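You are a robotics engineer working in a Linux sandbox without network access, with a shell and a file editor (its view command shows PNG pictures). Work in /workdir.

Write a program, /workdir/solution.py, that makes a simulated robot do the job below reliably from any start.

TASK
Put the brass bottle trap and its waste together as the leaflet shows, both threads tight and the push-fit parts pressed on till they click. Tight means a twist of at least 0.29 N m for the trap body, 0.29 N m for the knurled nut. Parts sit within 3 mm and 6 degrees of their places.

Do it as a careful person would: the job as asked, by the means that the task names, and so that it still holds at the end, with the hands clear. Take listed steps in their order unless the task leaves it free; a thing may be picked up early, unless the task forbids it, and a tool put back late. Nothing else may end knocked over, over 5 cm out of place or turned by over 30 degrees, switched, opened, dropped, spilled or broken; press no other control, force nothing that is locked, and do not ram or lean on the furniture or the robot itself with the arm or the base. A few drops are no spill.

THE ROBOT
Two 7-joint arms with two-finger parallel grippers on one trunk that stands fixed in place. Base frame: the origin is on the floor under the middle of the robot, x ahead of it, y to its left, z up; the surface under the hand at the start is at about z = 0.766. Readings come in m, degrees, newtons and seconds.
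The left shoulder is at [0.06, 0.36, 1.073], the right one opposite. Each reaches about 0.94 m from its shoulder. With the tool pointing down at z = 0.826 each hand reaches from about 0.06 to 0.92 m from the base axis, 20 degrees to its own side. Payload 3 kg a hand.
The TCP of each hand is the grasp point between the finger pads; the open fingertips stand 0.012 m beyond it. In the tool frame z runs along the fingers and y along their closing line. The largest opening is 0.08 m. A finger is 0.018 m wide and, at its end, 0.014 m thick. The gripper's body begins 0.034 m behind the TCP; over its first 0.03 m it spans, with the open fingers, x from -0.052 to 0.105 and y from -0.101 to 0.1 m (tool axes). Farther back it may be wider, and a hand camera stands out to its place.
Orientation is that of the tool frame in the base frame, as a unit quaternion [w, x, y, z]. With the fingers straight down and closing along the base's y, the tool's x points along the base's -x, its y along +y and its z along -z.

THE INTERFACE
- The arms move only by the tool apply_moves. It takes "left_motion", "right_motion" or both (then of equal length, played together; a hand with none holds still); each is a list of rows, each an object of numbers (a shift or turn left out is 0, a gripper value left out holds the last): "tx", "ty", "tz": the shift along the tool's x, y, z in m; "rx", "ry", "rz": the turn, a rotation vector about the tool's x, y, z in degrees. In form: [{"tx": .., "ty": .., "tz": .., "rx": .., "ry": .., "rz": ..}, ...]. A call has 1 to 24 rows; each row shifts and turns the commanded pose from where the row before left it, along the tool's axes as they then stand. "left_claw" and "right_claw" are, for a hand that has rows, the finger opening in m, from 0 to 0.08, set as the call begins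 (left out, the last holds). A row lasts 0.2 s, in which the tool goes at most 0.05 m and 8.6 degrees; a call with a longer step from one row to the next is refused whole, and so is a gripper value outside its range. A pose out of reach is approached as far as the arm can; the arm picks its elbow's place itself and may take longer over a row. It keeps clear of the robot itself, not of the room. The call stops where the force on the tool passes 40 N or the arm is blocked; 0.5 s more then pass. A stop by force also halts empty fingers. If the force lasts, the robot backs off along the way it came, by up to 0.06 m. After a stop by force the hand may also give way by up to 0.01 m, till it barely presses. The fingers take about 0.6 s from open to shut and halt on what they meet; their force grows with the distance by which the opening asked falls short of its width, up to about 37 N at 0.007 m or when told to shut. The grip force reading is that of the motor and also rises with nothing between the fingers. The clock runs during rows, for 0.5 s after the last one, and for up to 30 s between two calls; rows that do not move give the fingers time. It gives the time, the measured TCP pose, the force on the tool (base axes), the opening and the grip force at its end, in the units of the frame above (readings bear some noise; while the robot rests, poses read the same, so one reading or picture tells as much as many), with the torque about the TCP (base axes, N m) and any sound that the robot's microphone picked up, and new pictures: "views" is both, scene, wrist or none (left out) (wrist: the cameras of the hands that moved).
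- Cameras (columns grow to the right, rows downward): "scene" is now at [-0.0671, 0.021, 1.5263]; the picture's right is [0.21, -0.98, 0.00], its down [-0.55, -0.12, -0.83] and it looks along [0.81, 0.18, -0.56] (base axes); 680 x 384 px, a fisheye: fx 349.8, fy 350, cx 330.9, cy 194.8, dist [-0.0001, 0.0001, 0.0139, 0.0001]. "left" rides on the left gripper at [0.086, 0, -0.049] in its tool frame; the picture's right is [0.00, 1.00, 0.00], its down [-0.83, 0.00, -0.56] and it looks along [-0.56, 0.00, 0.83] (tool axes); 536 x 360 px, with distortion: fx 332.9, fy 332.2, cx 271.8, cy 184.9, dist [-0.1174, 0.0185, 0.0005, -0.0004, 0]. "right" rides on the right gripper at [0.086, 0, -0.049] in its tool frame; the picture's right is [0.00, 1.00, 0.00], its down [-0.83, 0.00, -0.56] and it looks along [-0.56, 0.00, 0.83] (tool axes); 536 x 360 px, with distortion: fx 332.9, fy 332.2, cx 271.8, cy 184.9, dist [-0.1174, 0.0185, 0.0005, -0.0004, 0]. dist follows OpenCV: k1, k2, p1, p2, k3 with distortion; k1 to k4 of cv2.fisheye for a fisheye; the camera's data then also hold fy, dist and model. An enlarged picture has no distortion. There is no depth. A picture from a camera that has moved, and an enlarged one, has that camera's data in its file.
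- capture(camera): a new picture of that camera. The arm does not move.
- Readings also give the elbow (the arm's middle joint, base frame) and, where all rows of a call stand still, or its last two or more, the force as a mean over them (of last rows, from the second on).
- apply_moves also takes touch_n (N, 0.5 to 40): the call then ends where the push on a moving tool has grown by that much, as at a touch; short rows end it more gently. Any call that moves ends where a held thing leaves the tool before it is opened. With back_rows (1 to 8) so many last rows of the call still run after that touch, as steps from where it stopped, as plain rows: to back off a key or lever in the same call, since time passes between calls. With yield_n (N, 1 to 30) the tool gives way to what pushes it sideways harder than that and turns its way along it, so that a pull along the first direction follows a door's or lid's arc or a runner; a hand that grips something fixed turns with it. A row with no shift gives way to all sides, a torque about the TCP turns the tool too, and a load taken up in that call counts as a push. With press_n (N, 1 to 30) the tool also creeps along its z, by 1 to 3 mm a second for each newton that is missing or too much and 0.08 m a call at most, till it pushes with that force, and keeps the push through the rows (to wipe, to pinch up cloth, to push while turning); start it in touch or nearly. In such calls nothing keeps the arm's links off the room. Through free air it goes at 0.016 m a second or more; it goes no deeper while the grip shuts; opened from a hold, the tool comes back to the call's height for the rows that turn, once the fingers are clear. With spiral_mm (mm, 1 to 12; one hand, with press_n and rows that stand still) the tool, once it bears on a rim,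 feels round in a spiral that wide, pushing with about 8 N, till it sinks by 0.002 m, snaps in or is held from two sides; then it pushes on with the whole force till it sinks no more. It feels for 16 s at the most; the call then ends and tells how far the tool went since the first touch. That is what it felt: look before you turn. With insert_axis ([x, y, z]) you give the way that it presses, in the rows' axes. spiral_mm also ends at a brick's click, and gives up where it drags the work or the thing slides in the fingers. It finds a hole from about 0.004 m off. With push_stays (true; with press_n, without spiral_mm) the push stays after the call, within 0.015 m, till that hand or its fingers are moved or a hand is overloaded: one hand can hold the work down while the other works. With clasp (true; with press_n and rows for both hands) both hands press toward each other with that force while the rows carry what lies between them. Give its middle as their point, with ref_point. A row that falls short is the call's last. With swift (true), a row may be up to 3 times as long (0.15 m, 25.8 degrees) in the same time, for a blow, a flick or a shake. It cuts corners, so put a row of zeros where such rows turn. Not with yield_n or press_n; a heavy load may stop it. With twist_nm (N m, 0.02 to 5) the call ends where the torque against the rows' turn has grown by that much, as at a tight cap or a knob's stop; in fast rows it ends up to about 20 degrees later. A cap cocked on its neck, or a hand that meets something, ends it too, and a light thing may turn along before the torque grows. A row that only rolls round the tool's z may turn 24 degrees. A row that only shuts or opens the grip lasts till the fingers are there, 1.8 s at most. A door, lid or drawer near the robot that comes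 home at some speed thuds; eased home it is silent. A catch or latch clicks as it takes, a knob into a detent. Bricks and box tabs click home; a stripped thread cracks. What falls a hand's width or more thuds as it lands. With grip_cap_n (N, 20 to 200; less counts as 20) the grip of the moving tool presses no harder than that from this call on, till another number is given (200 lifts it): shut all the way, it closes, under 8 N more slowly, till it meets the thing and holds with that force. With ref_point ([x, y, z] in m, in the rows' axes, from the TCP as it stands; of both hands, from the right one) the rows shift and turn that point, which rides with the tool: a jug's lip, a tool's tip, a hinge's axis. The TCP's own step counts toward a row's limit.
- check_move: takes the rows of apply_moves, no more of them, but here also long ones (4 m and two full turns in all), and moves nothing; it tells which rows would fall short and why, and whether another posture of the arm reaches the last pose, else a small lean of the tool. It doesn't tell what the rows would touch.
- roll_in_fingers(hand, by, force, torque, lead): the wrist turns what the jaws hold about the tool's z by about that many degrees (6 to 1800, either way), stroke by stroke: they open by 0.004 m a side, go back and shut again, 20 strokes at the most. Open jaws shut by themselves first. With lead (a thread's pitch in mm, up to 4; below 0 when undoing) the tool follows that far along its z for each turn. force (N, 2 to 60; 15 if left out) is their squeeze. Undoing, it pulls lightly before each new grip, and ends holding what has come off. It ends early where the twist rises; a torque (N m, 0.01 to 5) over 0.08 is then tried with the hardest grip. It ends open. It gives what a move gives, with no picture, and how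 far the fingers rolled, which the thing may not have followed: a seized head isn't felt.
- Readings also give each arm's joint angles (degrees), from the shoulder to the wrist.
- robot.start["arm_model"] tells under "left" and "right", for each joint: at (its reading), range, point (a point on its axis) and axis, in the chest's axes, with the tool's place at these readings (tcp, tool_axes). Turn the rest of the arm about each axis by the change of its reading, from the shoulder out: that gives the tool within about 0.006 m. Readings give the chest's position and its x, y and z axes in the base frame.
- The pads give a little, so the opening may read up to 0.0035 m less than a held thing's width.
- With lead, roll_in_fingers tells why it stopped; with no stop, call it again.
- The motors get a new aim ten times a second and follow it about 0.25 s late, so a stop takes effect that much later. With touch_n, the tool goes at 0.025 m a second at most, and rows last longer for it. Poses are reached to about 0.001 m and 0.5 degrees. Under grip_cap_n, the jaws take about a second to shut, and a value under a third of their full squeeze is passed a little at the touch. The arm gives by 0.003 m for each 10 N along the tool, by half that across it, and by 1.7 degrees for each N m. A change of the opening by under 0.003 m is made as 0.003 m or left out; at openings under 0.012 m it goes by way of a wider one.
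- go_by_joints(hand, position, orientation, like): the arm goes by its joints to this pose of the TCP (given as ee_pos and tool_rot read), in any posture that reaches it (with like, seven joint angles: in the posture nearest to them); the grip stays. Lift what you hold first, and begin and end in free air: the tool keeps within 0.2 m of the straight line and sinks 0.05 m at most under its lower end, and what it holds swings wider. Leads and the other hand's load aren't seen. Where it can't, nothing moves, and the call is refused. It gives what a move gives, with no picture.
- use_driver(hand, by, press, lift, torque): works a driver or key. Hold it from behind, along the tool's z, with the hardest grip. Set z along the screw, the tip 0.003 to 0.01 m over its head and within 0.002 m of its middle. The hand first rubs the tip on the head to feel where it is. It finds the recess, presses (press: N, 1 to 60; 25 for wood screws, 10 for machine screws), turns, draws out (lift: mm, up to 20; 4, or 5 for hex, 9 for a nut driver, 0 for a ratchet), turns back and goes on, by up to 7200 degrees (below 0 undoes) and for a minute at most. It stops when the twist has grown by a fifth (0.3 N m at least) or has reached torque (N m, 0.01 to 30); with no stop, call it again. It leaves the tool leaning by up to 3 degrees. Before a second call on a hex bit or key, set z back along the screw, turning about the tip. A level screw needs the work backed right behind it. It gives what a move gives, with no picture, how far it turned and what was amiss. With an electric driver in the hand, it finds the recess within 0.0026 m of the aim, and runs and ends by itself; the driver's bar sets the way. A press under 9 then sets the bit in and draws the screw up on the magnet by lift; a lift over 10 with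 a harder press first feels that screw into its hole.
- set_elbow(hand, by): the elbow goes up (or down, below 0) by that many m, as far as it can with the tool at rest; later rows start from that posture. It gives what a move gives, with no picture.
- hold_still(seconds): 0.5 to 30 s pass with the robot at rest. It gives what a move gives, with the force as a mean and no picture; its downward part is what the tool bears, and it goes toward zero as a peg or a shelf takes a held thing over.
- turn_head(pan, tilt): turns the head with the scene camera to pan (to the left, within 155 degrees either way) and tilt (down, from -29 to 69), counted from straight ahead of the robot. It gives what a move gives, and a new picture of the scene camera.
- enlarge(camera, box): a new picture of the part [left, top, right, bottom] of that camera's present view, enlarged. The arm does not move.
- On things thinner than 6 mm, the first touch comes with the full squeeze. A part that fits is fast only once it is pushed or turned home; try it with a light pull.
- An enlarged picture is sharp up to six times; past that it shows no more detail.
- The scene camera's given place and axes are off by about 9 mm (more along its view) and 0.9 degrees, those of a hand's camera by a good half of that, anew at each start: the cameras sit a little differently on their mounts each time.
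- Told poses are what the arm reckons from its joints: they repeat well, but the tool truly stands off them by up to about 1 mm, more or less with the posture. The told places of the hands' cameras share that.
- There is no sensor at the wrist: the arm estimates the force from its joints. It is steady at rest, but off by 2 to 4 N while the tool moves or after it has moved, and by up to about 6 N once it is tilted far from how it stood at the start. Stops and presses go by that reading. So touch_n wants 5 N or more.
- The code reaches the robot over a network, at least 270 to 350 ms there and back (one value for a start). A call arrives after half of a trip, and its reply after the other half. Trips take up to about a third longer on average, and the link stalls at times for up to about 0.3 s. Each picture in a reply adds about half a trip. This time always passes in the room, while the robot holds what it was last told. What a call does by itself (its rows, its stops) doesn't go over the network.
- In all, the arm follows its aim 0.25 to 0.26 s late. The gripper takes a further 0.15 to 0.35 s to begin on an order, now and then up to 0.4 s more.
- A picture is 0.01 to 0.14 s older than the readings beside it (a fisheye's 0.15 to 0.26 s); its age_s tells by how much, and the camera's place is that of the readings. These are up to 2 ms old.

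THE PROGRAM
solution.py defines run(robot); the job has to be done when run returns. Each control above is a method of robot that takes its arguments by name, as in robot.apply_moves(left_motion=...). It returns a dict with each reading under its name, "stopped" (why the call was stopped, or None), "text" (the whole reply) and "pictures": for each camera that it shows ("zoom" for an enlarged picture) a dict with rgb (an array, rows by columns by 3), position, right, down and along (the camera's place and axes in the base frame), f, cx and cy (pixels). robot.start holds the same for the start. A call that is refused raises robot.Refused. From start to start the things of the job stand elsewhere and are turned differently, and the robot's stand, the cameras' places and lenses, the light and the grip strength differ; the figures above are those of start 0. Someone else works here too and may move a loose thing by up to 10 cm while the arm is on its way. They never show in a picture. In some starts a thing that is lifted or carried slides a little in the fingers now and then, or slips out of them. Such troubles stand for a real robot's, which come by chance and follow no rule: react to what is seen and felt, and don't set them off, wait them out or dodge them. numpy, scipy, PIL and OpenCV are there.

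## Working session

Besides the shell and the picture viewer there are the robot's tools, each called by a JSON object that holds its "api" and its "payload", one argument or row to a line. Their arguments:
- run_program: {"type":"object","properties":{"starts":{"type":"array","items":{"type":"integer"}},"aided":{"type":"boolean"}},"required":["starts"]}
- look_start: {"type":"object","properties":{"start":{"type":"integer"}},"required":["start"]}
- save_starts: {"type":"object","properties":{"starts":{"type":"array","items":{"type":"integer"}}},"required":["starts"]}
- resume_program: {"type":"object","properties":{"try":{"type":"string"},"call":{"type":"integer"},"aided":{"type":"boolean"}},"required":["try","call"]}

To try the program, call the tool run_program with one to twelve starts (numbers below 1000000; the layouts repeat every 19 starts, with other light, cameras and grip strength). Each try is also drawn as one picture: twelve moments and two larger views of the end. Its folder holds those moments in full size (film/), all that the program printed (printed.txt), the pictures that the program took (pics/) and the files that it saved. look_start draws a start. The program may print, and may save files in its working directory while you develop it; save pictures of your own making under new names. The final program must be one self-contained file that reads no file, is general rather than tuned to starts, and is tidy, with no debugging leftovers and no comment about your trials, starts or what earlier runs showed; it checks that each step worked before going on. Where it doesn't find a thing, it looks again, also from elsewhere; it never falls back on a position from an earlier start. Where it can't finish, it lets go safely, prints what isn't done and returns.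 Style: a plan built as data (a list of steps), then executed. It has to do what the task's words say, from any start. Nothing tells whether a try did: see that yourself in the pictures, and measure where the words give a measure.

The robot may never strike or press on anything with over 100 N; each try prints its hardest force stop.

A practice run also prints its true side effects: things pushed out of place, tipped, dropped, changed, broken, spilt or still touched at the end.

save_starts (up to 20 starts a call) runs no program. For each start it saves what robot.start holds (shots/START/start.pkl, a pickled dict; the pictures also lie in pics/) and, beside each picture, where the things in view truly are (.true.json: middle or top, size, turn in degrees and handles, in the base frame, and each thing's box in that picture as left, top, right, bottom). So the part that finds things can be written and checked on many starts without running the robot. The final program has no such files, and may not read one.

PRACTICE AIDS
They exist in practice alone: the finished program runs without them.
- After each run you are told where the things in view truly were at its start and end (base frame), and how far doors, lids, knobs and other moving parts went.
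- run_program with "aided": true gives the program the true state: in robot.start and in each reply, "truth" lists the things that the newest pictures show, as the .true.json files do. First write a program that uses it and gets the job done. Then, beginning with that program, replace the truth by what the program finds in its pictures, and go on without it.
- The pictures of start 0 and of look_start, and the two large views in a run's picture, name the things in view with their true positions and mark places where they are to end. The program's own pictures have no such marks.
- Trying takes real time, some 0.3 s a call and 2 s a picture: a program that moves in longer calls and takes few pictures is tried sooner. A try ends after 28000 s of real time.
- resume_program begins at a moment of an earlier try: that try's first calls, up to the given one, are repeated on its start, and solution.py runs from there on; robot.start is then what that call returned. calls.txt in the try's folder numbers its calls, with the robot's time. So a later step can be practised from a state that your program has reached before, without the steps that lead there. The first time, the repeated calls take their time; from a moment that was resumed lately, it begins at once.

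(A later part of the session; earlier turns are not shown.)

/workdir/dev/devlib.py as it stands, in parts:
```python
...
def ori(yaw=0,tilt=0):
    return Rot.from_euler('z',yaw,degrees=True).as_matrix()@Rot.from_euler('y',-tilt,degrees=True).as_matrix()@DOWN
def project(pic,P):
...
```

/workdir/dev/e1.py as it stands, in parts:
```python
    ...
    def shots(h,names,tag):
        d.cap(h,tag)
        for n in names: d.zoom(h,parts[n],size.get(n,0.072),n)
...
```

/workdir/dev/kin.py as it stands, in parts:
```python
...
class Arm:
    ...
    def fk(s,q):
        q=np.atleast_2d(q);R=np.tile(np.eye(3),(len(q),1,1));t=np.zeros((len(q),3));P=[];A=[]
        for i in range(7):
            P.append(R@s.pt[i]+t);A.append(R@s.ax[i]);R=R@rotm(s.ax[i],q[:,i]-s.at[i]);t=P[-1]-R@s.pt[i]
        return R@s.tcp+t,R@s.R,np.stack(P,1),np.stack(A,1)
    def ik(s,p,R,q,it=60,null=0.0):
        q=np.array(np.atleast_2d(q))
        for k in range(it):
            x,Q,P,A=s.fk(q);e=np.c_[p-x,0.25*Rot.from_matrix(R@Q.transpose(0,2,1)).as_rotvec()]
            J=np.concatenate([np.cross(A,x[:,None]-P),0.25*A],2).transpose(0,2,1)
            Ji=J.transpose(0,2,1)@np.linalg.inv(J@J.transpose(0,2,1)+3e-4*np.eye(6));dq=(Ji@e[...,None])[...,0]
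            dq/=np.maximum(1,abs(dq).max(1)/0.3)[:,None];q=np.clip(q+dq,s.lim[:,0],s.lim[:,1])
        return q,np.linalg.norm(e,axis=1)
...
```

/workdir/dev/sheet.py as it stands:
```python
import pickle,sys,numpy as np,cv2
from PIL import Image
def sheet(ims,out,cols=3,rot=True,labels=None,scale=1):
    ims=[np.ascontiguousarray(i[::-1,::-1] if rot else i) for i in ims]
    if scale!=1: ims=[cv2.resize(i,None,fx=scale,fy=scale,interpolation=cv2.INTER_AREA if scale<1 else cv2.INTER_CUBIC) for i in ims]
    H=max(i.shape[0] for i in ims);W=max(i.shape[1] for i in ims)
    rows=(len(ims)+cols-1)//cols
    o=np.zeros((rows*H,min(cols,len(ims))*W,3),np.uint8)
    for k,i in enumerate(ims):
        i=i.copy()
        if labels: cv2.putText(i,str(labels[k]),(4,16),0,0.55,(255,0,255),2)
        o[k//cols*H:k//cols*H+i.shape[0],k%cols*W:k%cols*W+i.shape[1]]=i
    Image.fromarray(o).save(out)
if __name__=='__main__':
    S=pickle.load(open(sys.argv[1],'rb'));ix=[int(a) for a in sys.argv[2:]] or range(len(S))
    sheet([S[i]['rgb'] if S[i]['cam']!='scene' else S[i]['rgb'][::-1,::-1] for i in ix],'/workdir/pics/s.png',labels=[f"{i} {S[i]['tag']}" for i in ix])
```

View /workdir/runs/016_start3/film.png

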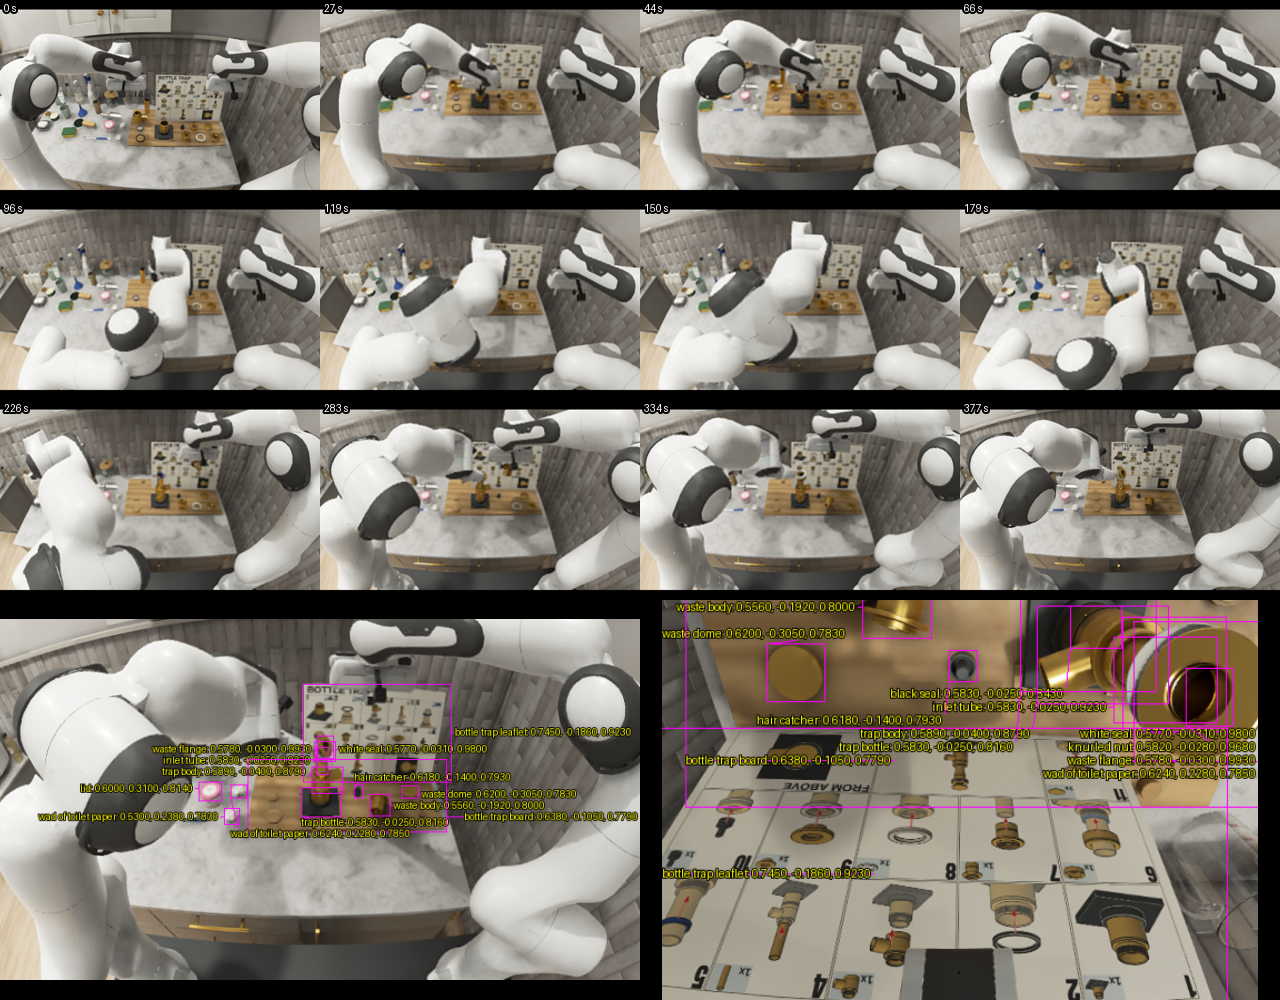

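```bash
cd /workdir; for s in 2 5; do tail -n 9 runs/016_start$s/printed.txt | cut -c1-260 | head -7; echo; done; grep -n -B3 -A3 'left the tool' runs/015_start8/printed.txt | cut -c1-330; python -c "
import pickle
for f,n in (('016_start0','trap body'),('015_start4','hair catcher')):
  S=pickle.load(open(f'runs/{f}/shots.pkl','rb'))
  for i,p in enumerate(S):
    t=[t for t in p['truth'] or [] if n in t['name']]
    if t: print(f,i,p['tag'],p.get('tp'),t[0]['centre'],t[0]['yaw'])
st=pickle.load(open('shots/0/start.pkl','rb'));print(st.keys());print(st['arm_model']['left']);print(st['text'][:1500])
"
```

```text
down r 175.1 [0.6201, -0.1539, 0.7921] e [0.1, 1.4, 0.1] [-0.1, 0.1, 0.2] F [-0.4, -0.4, 1.4] M [-0.06, -0.12, -0.05] w 0.07  
grip r 177.1 [0.6202, -0.1547, 0.7919] e [0.2, 0.6, -0.1] [-0.1, 0.1, 0.2] F [-1.0, -1.0, 1.3] M [0.05, -0.14, -0.07] w 0.0528  
lift r 179.0 [0.6204, -0.1544, 0.912] e [0.0, 0.0, 0.0] [0.0, 0.0, 0.0] F [0.7, -0.7, 0.9] M [0.04, 0.01, -0.08] w 0.0429 row 4 (right hand): the held thing left the tool; the commanded pose is now the 
TRUTH [('waste dome', [0.623, -0.131, 0.783], -99.0, 0, [0.775, 0.792])]
lost waste dome
open r 181.2 [0.6205, -0.1545, 0.9122] e [0.1, -0.1, 0.2] [0.1, -0.1, 0.0] F [1.1, -1.0, 0.8] M [0.09, 0.05, -0.07] w 0.0801  
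 r 182.8 [0.6205, -0.1545, 0.9122] e [0.1, -0.1, 0.2] [0.1, -0.1, 0.0] F [1.1, -1.0, 0.8] M [0.09, 0.05, -0.07] w 0.0801  

down r 179.0 [0.7207, -0.255, 0.7912] e [0.7, 0.3, -0.8] [-0.1, 0.2, -0.1] F [0.1, 0.2, 1.1] M [0.14, -0.07, 0.04] w 0.0701  
grip r 181.0 [0.7204, -0.2549, 0.792] e [0.4, 0.4, 0.0] [-0.0, 0.1, -0.1] F [0.2, 0.2, 0.4] M [0.09, 0.05, -0.04] w 0.0531  
lift r 183.4 [0.7199, -0.2553, 0.9414] e [0.0, 0.0, 0.0] [0.0, 0.0, 0.0] F [1.2, 1.1, -2.3] M [0.11, 0.02, 0.02] w 0.0 row 6 (right hand): the held thing left the tool; the commanded pose is now the 
TRUTH [('waste dome', [0.724, -0.272, 0.783], -107.0, 0, [0.775, 0.792])]
lost waste dome
open r 185.7 [0.7197, -0.2549, 0.9415] e [-0.2, 0.4, 0.1] [0.0, 0.0, 0.0] F [1.4, 0.8, -2.2] M [0.14, 0.07, 0.09] w 0.08  
 r 187.3 [0.7197, -0.2549, 0.9415] e [-0.2, 0.4, 0.1] [0.0, 0.0, 0.0] F [1.4, 0.8, -2.2] M [0.14, 0.07, 0.09] w 0.08  

47- right t 88.2 p [0.6706, -0.2053, 0.7937] q [0.002, 0.0, 1.0, -0.002] F [0.0, -0.3, 0.0] M [0.07, 0.01, 0.1] w 0.0698 0.0 stop None []
48- right t 89.2 p [0.6702, -0.2055, 0.7952] q [-0.003, -0.001, 1.0, 0.003] F [-0.5, -0.5, 0.3] M [0.09, -0.08, 0.03] w 0.0698 0.1 stop None []
49-grip right t 91.2 p [0.6701, -0.2054, 0.7951] q [-0.003, -0.001, 1.0, 0.003] F [-0.3, -0.7, 0.2] M [0.11, -0.09, 0.04] w 0.053 40.8 stop None []
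50: right t 93.5 p [0.6693, -0.2051, 0.9049] q [0.001, 0.0, 1.0, -0.002] F [0.9, -1.0, -0.1] M [0.03, 0.19, 0.0] w 0.0304 0.1 stop stopped in row 6 (right hand): the held thing left the tool; the commanded pose is now the measured one []
51- right t 95.5 p [0.5831, -0.0503, 0.8965] q [0.001, 0.001, 1.0, -0.003] F [0.2, -2.0, 0.3] M [0.15, 0.06, -0.1] w 0.0 21.6 stop None []
52- right t 96.8 p [0.5832, -0.0502, 0.8858] q [0.0, 0.0, 1.0, 0.003] F [-0.8, -0.6, 1.9] M [-0.07, 0.04, 0.08] w 0.0 22.4 stop None []
53- right t 97.8 p [0.5832, -0.0503, 0.8847] q [0.0, 0.0, 1.0, 0.003] F [-0.7, 0.4, 1.1] M [-0.17, 0.08, 0.08] w 0.0 21.9 stop None []
016_start0 0 head None [0.683, 0.274, 0.808] -90.0
016_start0 1 survey None [0.683, 0.274, 0.808] -90.0
016_start0 2 survey None [0.683, 0.274, 0.808] -90.0
016_start0 3 survey None [0.683, 0.274, 0.808] -90.0
016_start0 4 survey None [0.683, 0.274, 0.808] -90.0
016_start0 5 cal [0.5838 0.1244 0.9406] [0.683, 0.274, 0.808] -90.0
016_start0 6 cal [0.5835 0.1249 0.9405] [0.683, 0.274, 0.808] -90.0
016_start0 7 cal [0.5326 0.1245 0.9904] [0.683, 0.274, 0.808] -90.0
016_start0 8 cal [0.5832 0.1246 0.8946] [0.683, 0.274, 0.808] -90.0
016_start0 9 black seal [0.5283 0.2588 0.8799] [0.683, 0.274, 0.808] -90.0
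016_start0 10 hold black [0.5839 0.1006 0.9033] [0.683, 0.274, 0.808] -90.0
016_start0 11 after black seal [0.5838 0.1006 0.9406] [0.683, 0.274, 0.808] -90.0
016_start0 12 trap body [0.6827 0.2893 0.9213] [0.683, 0.274, 0.808] -90.0
015_start4 0 white z796.4 w52.5 [ 0.5325 -0.1403  0.7964] [0.618, -0.04, 0.793] -90.0
015_start4 1 white z854.7 w32.2 [ 0.5327 -0.1408  0.8547] [0.617, -0.04, 0.793] -90.0
015_start4 2 white z836.7 w0.6 [ 0.5331 -0.0502  0.8367] [0.617, -0.04, 0.793] -90.0
015_start4 3 after z873.4 w18.7 [ 0.5322 -0.0504  0.8734] [0.617, -0.04, 0.793] -90.0
015_start4 4 s None [0.617, -0.04, 0.793] -90.0
015_start4 5 flange z853.4 w56.5 [ 0.5327 -0.0505  0.8534] [0.617, -0.04, 0.793] -90.0
015_start4 6 flange z831.2 w56.3 [ 0.5338 -0.0508  0.8312] [0.617, -0.04, 0.793] -90.0
015_start4 7 s None [0.617, -0.04, 0.793] -90.0
015_start4 8 hair z873.1 w0.0 [ 0.5328 -0.0501  0.8731] [0.566, -0.08, 0.793] -97.0
015_start4 9 hair z843.7 w0.0 [ 0.533  -0.05    0.8437] [0.566, -0.08, 0.793] -97.0
015_start4 10 s None [0.566, -0.08, 0.793] -97.0
015_start4 11 dome z884.5 w53.0 [ 0.5332 -0.0505  0.8845] [0.566, -0.08, 0.793] -97.0
015_start4 12 dome z843.6 w53.0 [ 0.5331 -0.0502  0.8436] [0.566, -0.08, 0.793] -97.0
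015_start4 13 s None [0.566, -0.08, 0.793] -97.0
015_start4 14  [ 0.4942 -0.0495  0.9052] [0.566, -0.08, 0.793] -97.0
015_start4 15 end [ 0.4942 -0.0495  0.9052] [0.566, -0.08, 0.793] -97.0
dict_keys(['stopped', 'text', 'clock', 'left_ee_pos', 'left_tool_rot', 'left_wrist_force', 'left_moment', 'left_gripper_width', 'left_grip_force', 'left_joint angles', 'left_elbow', 'right_ee_pos', 'right_tool_rot', 'right_wrist_force', 'right_moment', 'right_gripper_width', 'right_grip_force', 'right_joint angles', 'right_elbow', 'chest position', 'chest axes', 'head pan, tilt', 'pictures', 'arm_model'])
{'at': [2.87, -10.09, 3.6, 127.46, 0.72, 62.61, 6.09], 'range': [[-164.0, 164.0], [-99.0, 99.0], [-164.0, 164.0], [6.0, 174.0], [-164.0, 164.0], [-33.0, 179.0], [-209.0, 119.0]], 'point': [[0.06, 0.36, 0.0], [0.06, 0.36, 0.0], [0.0047, 0.3628, 0.3111], [0.0854, 0.3535, 0.3255], [0.4621, 0.3124, 0.2221], [0.4621, 0.3124, 0.2221], [0.5496, 0.303, 0.1151]], 'axis': [[0.0, 0.0, -1.0], [0.05, 0.9988, 0.0], [0.1749, -0.0088, -0.9845], [0.1116, 0.9937, 0.011], [-0.8829, 0.0941, 0.46], [0.1059, 0.9944, -0.0002], [0.0, 0.0002, 1.0]], 'slides': [False, False, False, False, False, False, False], 'tcp': [0.5496, 0.303, 0.0151], 'tool_axes': [[-1.0, -0.0002, 0.0], [-0.0002, 1.0, -0.0002], [0.0, -0.0002, -1.0]]}
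clock: 0.0
left_ee_pos: [0.5496, 0.3028, 1.0881]
left_tool_rot: [0.0, 0.0, 1.0, 0.0]
left_wrist_force: [0.0, 0.0, 0.0]
left_moment: [0.0, 0.0, 0.0]
left_gripper_width: 0.0801
left_grip_force: 0.0
left_joint angles: [2.9, -10.1, 3.6, 127.5, 0.7, 62.6, 6.1]
left_elbow: [0.0849, 0.3539, 1.399]
right_ee_pos: [0.6832, -0.1512, 1.0257]
right_tool_rot: [0.0, 0.0, 1.0, 0.0]
right_wrist_force: [0.0, 0.0, 0.0]
right_moment: [0.0, 0.0, 0.0]
right_gripper_width: 0.0801
right_grip_force: 0.0
right_joint angles: [14.6, 21.2, 4.5, 96.5, -1.9, 62.4, 19.7]
right_elbow: [0.243, -0.306, 1.3381]
chest position: [-0.0001, 0.0001, 1.073]
chest axes: [[1.0, 0.0, 0.0], [0.0, 1.0, 0.0], [0.0, 0.0, 1.0]]
head pan, tilt: [12.3, 33.9]
```

```bash
cd /workdir; python dev/sheet.py runs/016_start10/shots.pkl 10 11 13 20 22 23 25 26 28 29 30 44
```

```text
(no output)
```

View /workdir/pics/s.png

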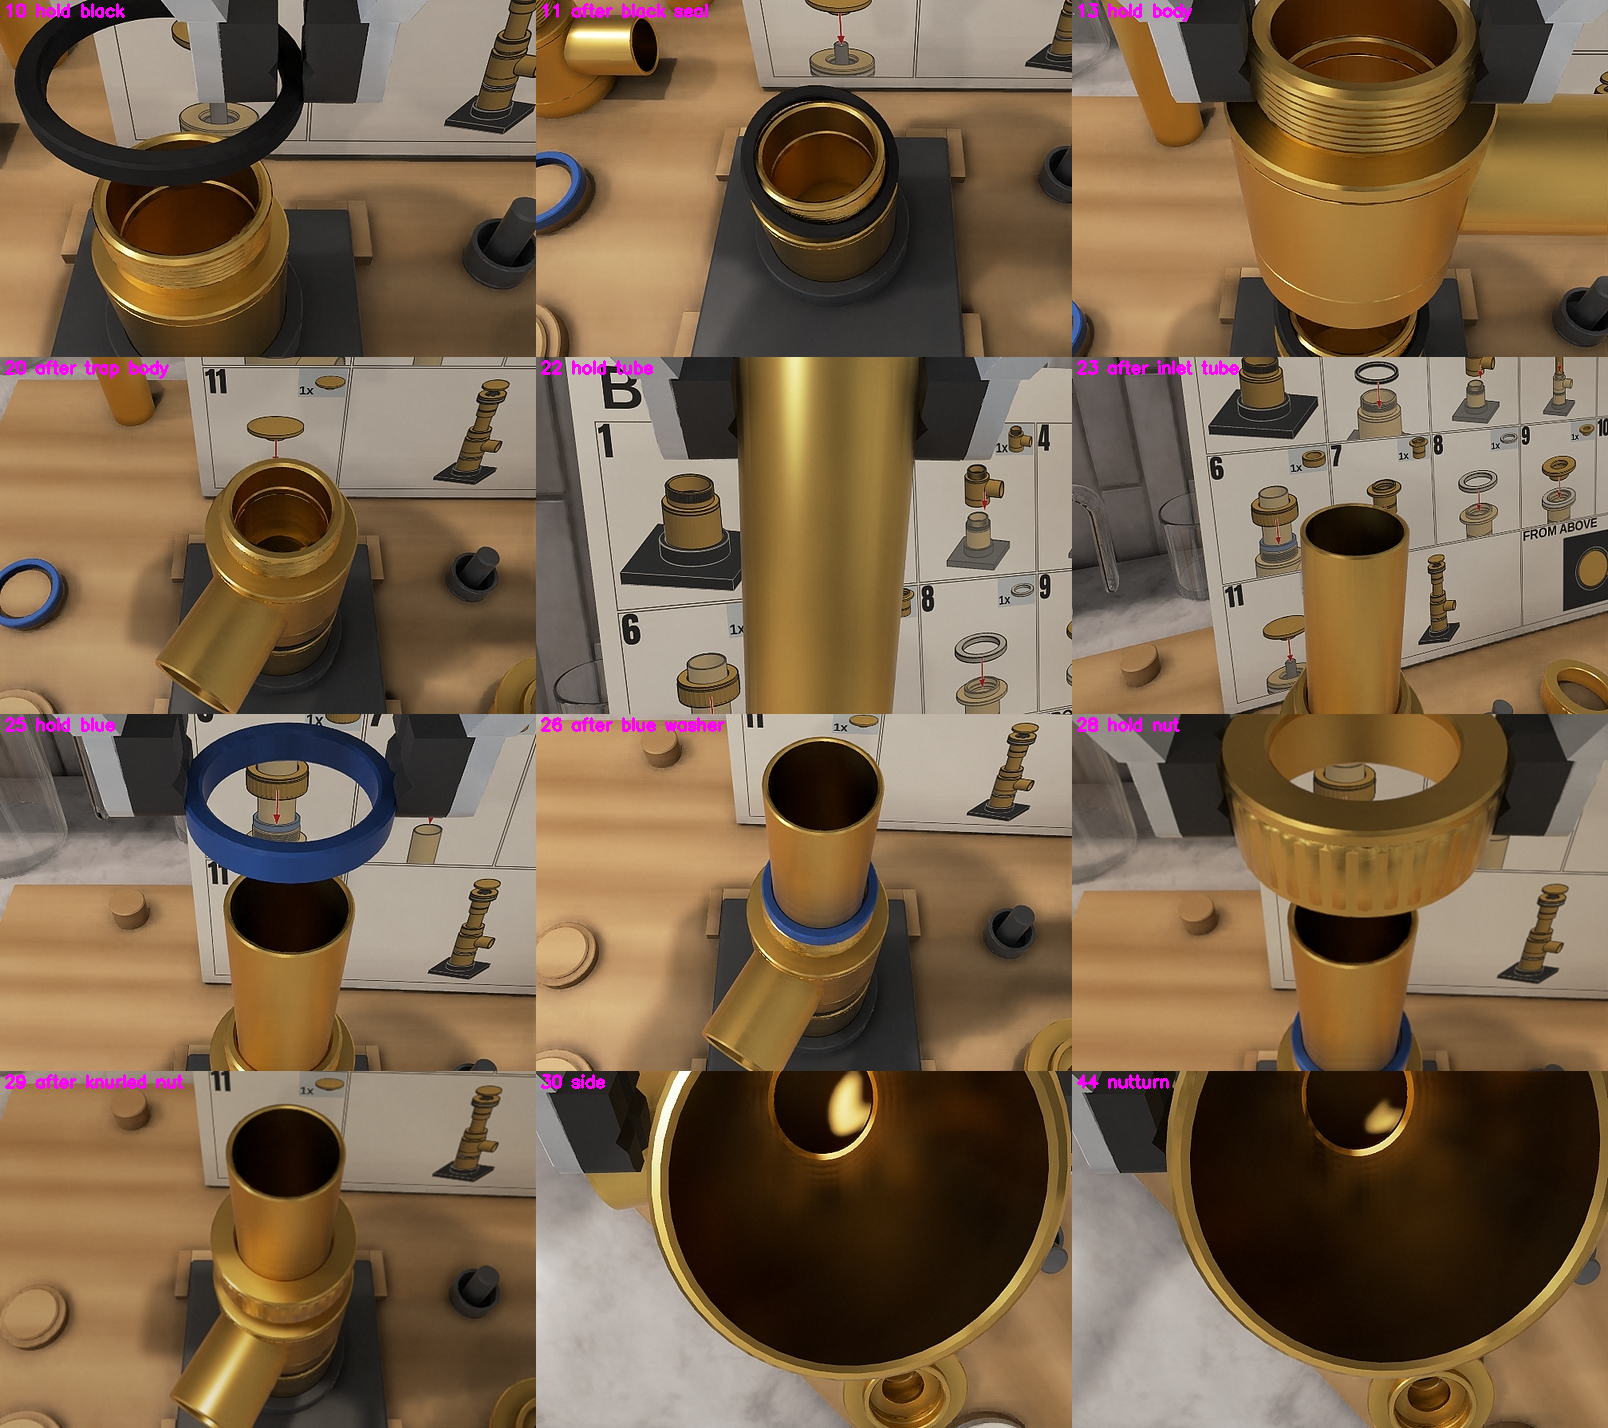

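```bash
cd /workdir; grep -A1 '^gj\|^grip l 2[56]' runs/016_start3/printed.txt | cut -c1-330; cat > dev/t_kin.py <<'E'
from kin import *
np.set_printoptions(precision=3,suppress=True,linewidth=170)
st=pickle.load(open('/workdir/shots/10/start.pkl','rb'));a=Arm(st['arm_model']['left'],np.array(st['chest position']))
FL=np.diag([-1,-1,1.]);O=lambda y:ori(y,62)@FL
q=np.radians([[43.8,34.2,-40.9,93.1,66.7,108.8,42.1]]);c=np.array([.583,.075])
for z in np.linspace(1.03,.921,10): q,e=a.ik(np.r_[c,z],O(-130),q,8)
print(np.degrees(q).round(1))
for y in range(-130,-29,5):
    q,e=a.ik(np.r_[c,.921],O(y),q,8)
    if y%20==10: print(y,np.degrees(q).round(1),a.fk(q)[2][0,3])
print('true',[95.7,33.2,-64,131.6,163.1,31.5,43.1],a.fk(np.radians([95.7,33.2,-64,131.6,163.1,31.5,43.1]))[2][0,3])
E
python dev/t_kin.py; python - <<'E'
import pickle,numpy as np
S=pickle.load(open('/workdir/runs/016_start10/shots.pkl','rb'))
for p in S[5:32]: print(p['tag'],p['tp'],p['joints'])
E
```

```text
gj l 244.7 [0.5854, -0.0226, 1.0305] e [0.1, -0.0, 0.5] [0.1, 0.1, -0.1] F [1.5, -0.6, 0.5] M [-0.05, -0.14, -0.06] w 0.0799  
   q [50.2, 39.2, -40.7, 86.6, 74.9, 105.3, 49.2]
--
grip l 256.4 [0.5803, -0.0233, 0.9202] e [0.4, 0.2, -0.8] [-0.2, -0.2, -0.1] F [-0.8, -3.4, -0.8] M [-0.08, -0.31, -0.12] w 0.0403  
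   q [103.6, 50.6, -65.2, 119.0, 163.4, 24.0, 62.8]
--
grip l 261.6 [0.5804, -0.0235, 0.9203] e [0.9, -0.5, 0.0] [0.0, 0.2, 0.0] F [0.7, -0.9, 0.2] M [-0.02, -0.16, 0.06] w 0.0403  
fine l 263.0 [0.5806, -0.0235, 0.9203] e [1.0, -0.6, 0.0] [0.0, 0.1, 1.1] F [1.1, -2.4, 0.3] M [-0.02, -0.1, 0.65] w 0.0403  
--
gj l 268.8 [0.5983, 0.0137, 1.0085] e [198.3, -336.3, -91.5] [-68.4, 22.8, 119.9] F [-0.4, -0.7, 4.2] M [-0.31, 0.06, -0.09] w 0.0703 ft hand): the force on the tool passed its limit at 40 N (the readings are from ['stopped (left hand): the force on the tool passed its limit at 40 N (the readings are from after the stop); the co
   q [95.9, 24.3, -62.8, 122.1, 131.6, 22.0, 57.1]
[[ 42.5  43.5 -37.9  94.8  69.8 103.7  33.8]]
-130 [[ 42.5  43.5 -37.9  94.8  69.8 103.7  33.8]] [0.289 0.218 1.258]
-110 [[ 47.8  35.  -40.1 110.5  81.2  89.1  38.6]] [0.256 0.223 1.296]
-90 [[ 53.7  27.1 -41.1 122.9  94.9  72.6  41.5]] [0.222 0.231 1.326]
-70 [[ 59.6  21.1 -40.4 130.5 113.1  55.2  41.1]] [0.193 0.238 1.346]
-50 [[ 65.2  18.6 -39.3 132.3 137.7  39.4  35.2]] [0.175 0.235 1.353]
-30 [[ 75.7  21.2 -45.6 129.7 164.   27.7  24.2]] [0.159 0.211 1.347]
true [95.7, 33.2, -64, 131.6, 163.1, 31.5, 43.1] [0.114 0.15  1.318]
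cal [0.5824 0.0742 0.9393] [24.1, 17.1, 4.7, 116.5, -1.8, 46.4, -50.1]
cal [0.5827 0.0745 0.9402] [37.6, 17.4, -9.3, 116.1, 3.9, 46.9, 66.0]
cal [0.5329 0.0746 0.9895] [33.4, 6.2, -2.4, 123.5, 0.5, 50.3, 10.6]
cal [0.5825 0.0749 0.8946] [33.7, 21.6, -5.2, 117.4, 3.1, 41.2, 6.5]
black seal [0.528  0.2096 0.8805] [29.8, 9.5, -11.7, 139.1, 3.9, 31.7, 15.0]
hold black [0.5822 0.0499 0.9027] [36.1, 22.5, -5.7, 114.5, 3.4, 43.1, 28.5]
after black seal [0.5816 0.0498 0.9413] [36.0, 18.8, -5.5, 113.6, 2.6, 47.7, 29.0]
trap body [0.6827 0.2387 0.9207] [20.2, 25.1, -10.0, 107.6, 5.7, 47.8, 7.4]
hold body [0.5824 0.0743 0.9547] [32.3, 15.8, -3.8, 115.7, 1.4, 48.5, 27.8]
turn [0.5836 0.0736 0.9273] [16.5, 18.9, 12.7, 116.4, -5.9, 45.3, -87.0]
turn [0.5837 0.0736 0.9271] [56.4, 21.1, -29.0, 115.8, 14.1, 46.6, -100.8]
turn [0.5835 0.0754 0.9261] [56.9, 21.0, -29.6, 116.4, 14.3, 46.0, -101.1]
turn [0.5835 0.0756 0.9263] [55.8, 20.9, -28.5, 116.2, 13.9, 46.2, -101.0]
turn [0.5832 0.0741 0.9281] [75.1, 27.3, -49.3, 115.3, 27.3, 49.5, 10.6]
turn [0.5832 0.0741 0.9281] [75.1, 27.3, -49.3, 115.3, 27.3, 49.5, 10.6]
after trap body [0.5833 0.074  0.9983] [78.4, 20.2, -53.5, 112.8, 19.5, 56.5, 15.6]
inlet tube [0.7578 0.1834 0.9469] [39.4, 31.7, -23.6, 107.5, 55.7, 12.8, -48.8]
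hold tube [0.5831 0.0719 1.0469] [118.2, 3.8, -90.0, 136.2, -9.0, 9.4, 17.9]
after inlet tube [0.5832 0.073  1.0453] [108.0, 1.2, -80.8, 135.8, -19.3, 9.9, 25.5]
blue washer [0.6048 0.219  0.8753] [141.4, -32.3, -126.2, 122.4, -38.5, 44.0, 40.3]
hold blue [0.5825 0.0751 1.022 ] [144.3, -29.1, -107.7, 110.6, -31.3, 63.6, 49.4]
after blue washer [0.5826 0.0746 1.0469] [142.8, -27.5, -105.5, 108.9, -29.1, 66.1, 48.1]
knurled nut [ 0.6202 -0.1163  0.8698] [16.3, 26.6, 7.4, 113.8, -5.2, 39.9, 26.9]
hold nut [0.5844 0.0729 1.0217] [28.5, 26.1, 13.3, 90.4, -6.4, 64.3, 43.3]
after knurled nut [0.5843 0.0724 1.0467] [28.6, 24.9, 13.3, 88.4, -6.0, 67.3, 43.0]
side [0.5855 0.078  0.9204] [41.7, 43.7, -37.4, 94.2, 69.5, 103.9, 33.8]
nutturn [0.5851 0.0765 0.9206] [52.5, 51.7, -53.3, 93.7, 79.6, 113.1, 31.4]
```

```bash
cd /workdir; cat > dev/t_body.py <<'E'
from kin import *
from sheet import sheet
def balls(a,q):
    x,R,P,A=a.fk(q);x,R,P,A=x[0],R[0],P[0],A[0]
    wr,top=P[4],P[6]+.007*A[6];up=A[4];side=A[5]
    S=[(P[3]+.04*A[3],.065),(P[3]-.04*A[3],.065),(P[2],.065),(wr+.25*up,.06),(wr+.17*up+.05*side,.05),(wr+.09*up+.08*side,.04),(wr+.075*side,.06),(wr-.01*side,.055),(top+.025*A[6],.055),(top-.04*A[6],.055),(top-.09*A[6],.05)]
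    return S
ims=[]
for s in (0,3,5,9):
    st=pickle.load(open(f'/workdir/shots/{s}/start.pkl','rb'));pic=st['pictures']['scene'];im=cv2.resize(pic['rgb'],None,fx=1.2,fy=1.2)
    for h in('left','right'):
        a=Arm(st['arm_model'][h],np.array(st['chest position']))
        for c,r in balls(a,np.radians(st[h+'_joint angles'])):
            u=project(pic,c)[0]*1.2;rr=r*350*1.2/np.linalg.norm(c-pic['position'])
            cv2.circle(im,tuple(int(v) for v in u),int(rr),(255,0,0),1)
    ims.append(im)
sheet(ims,'/workdir/pics/s.png',cols=2,rot=False)
E
python dev/t_body.py
```

```text
(no output)
```

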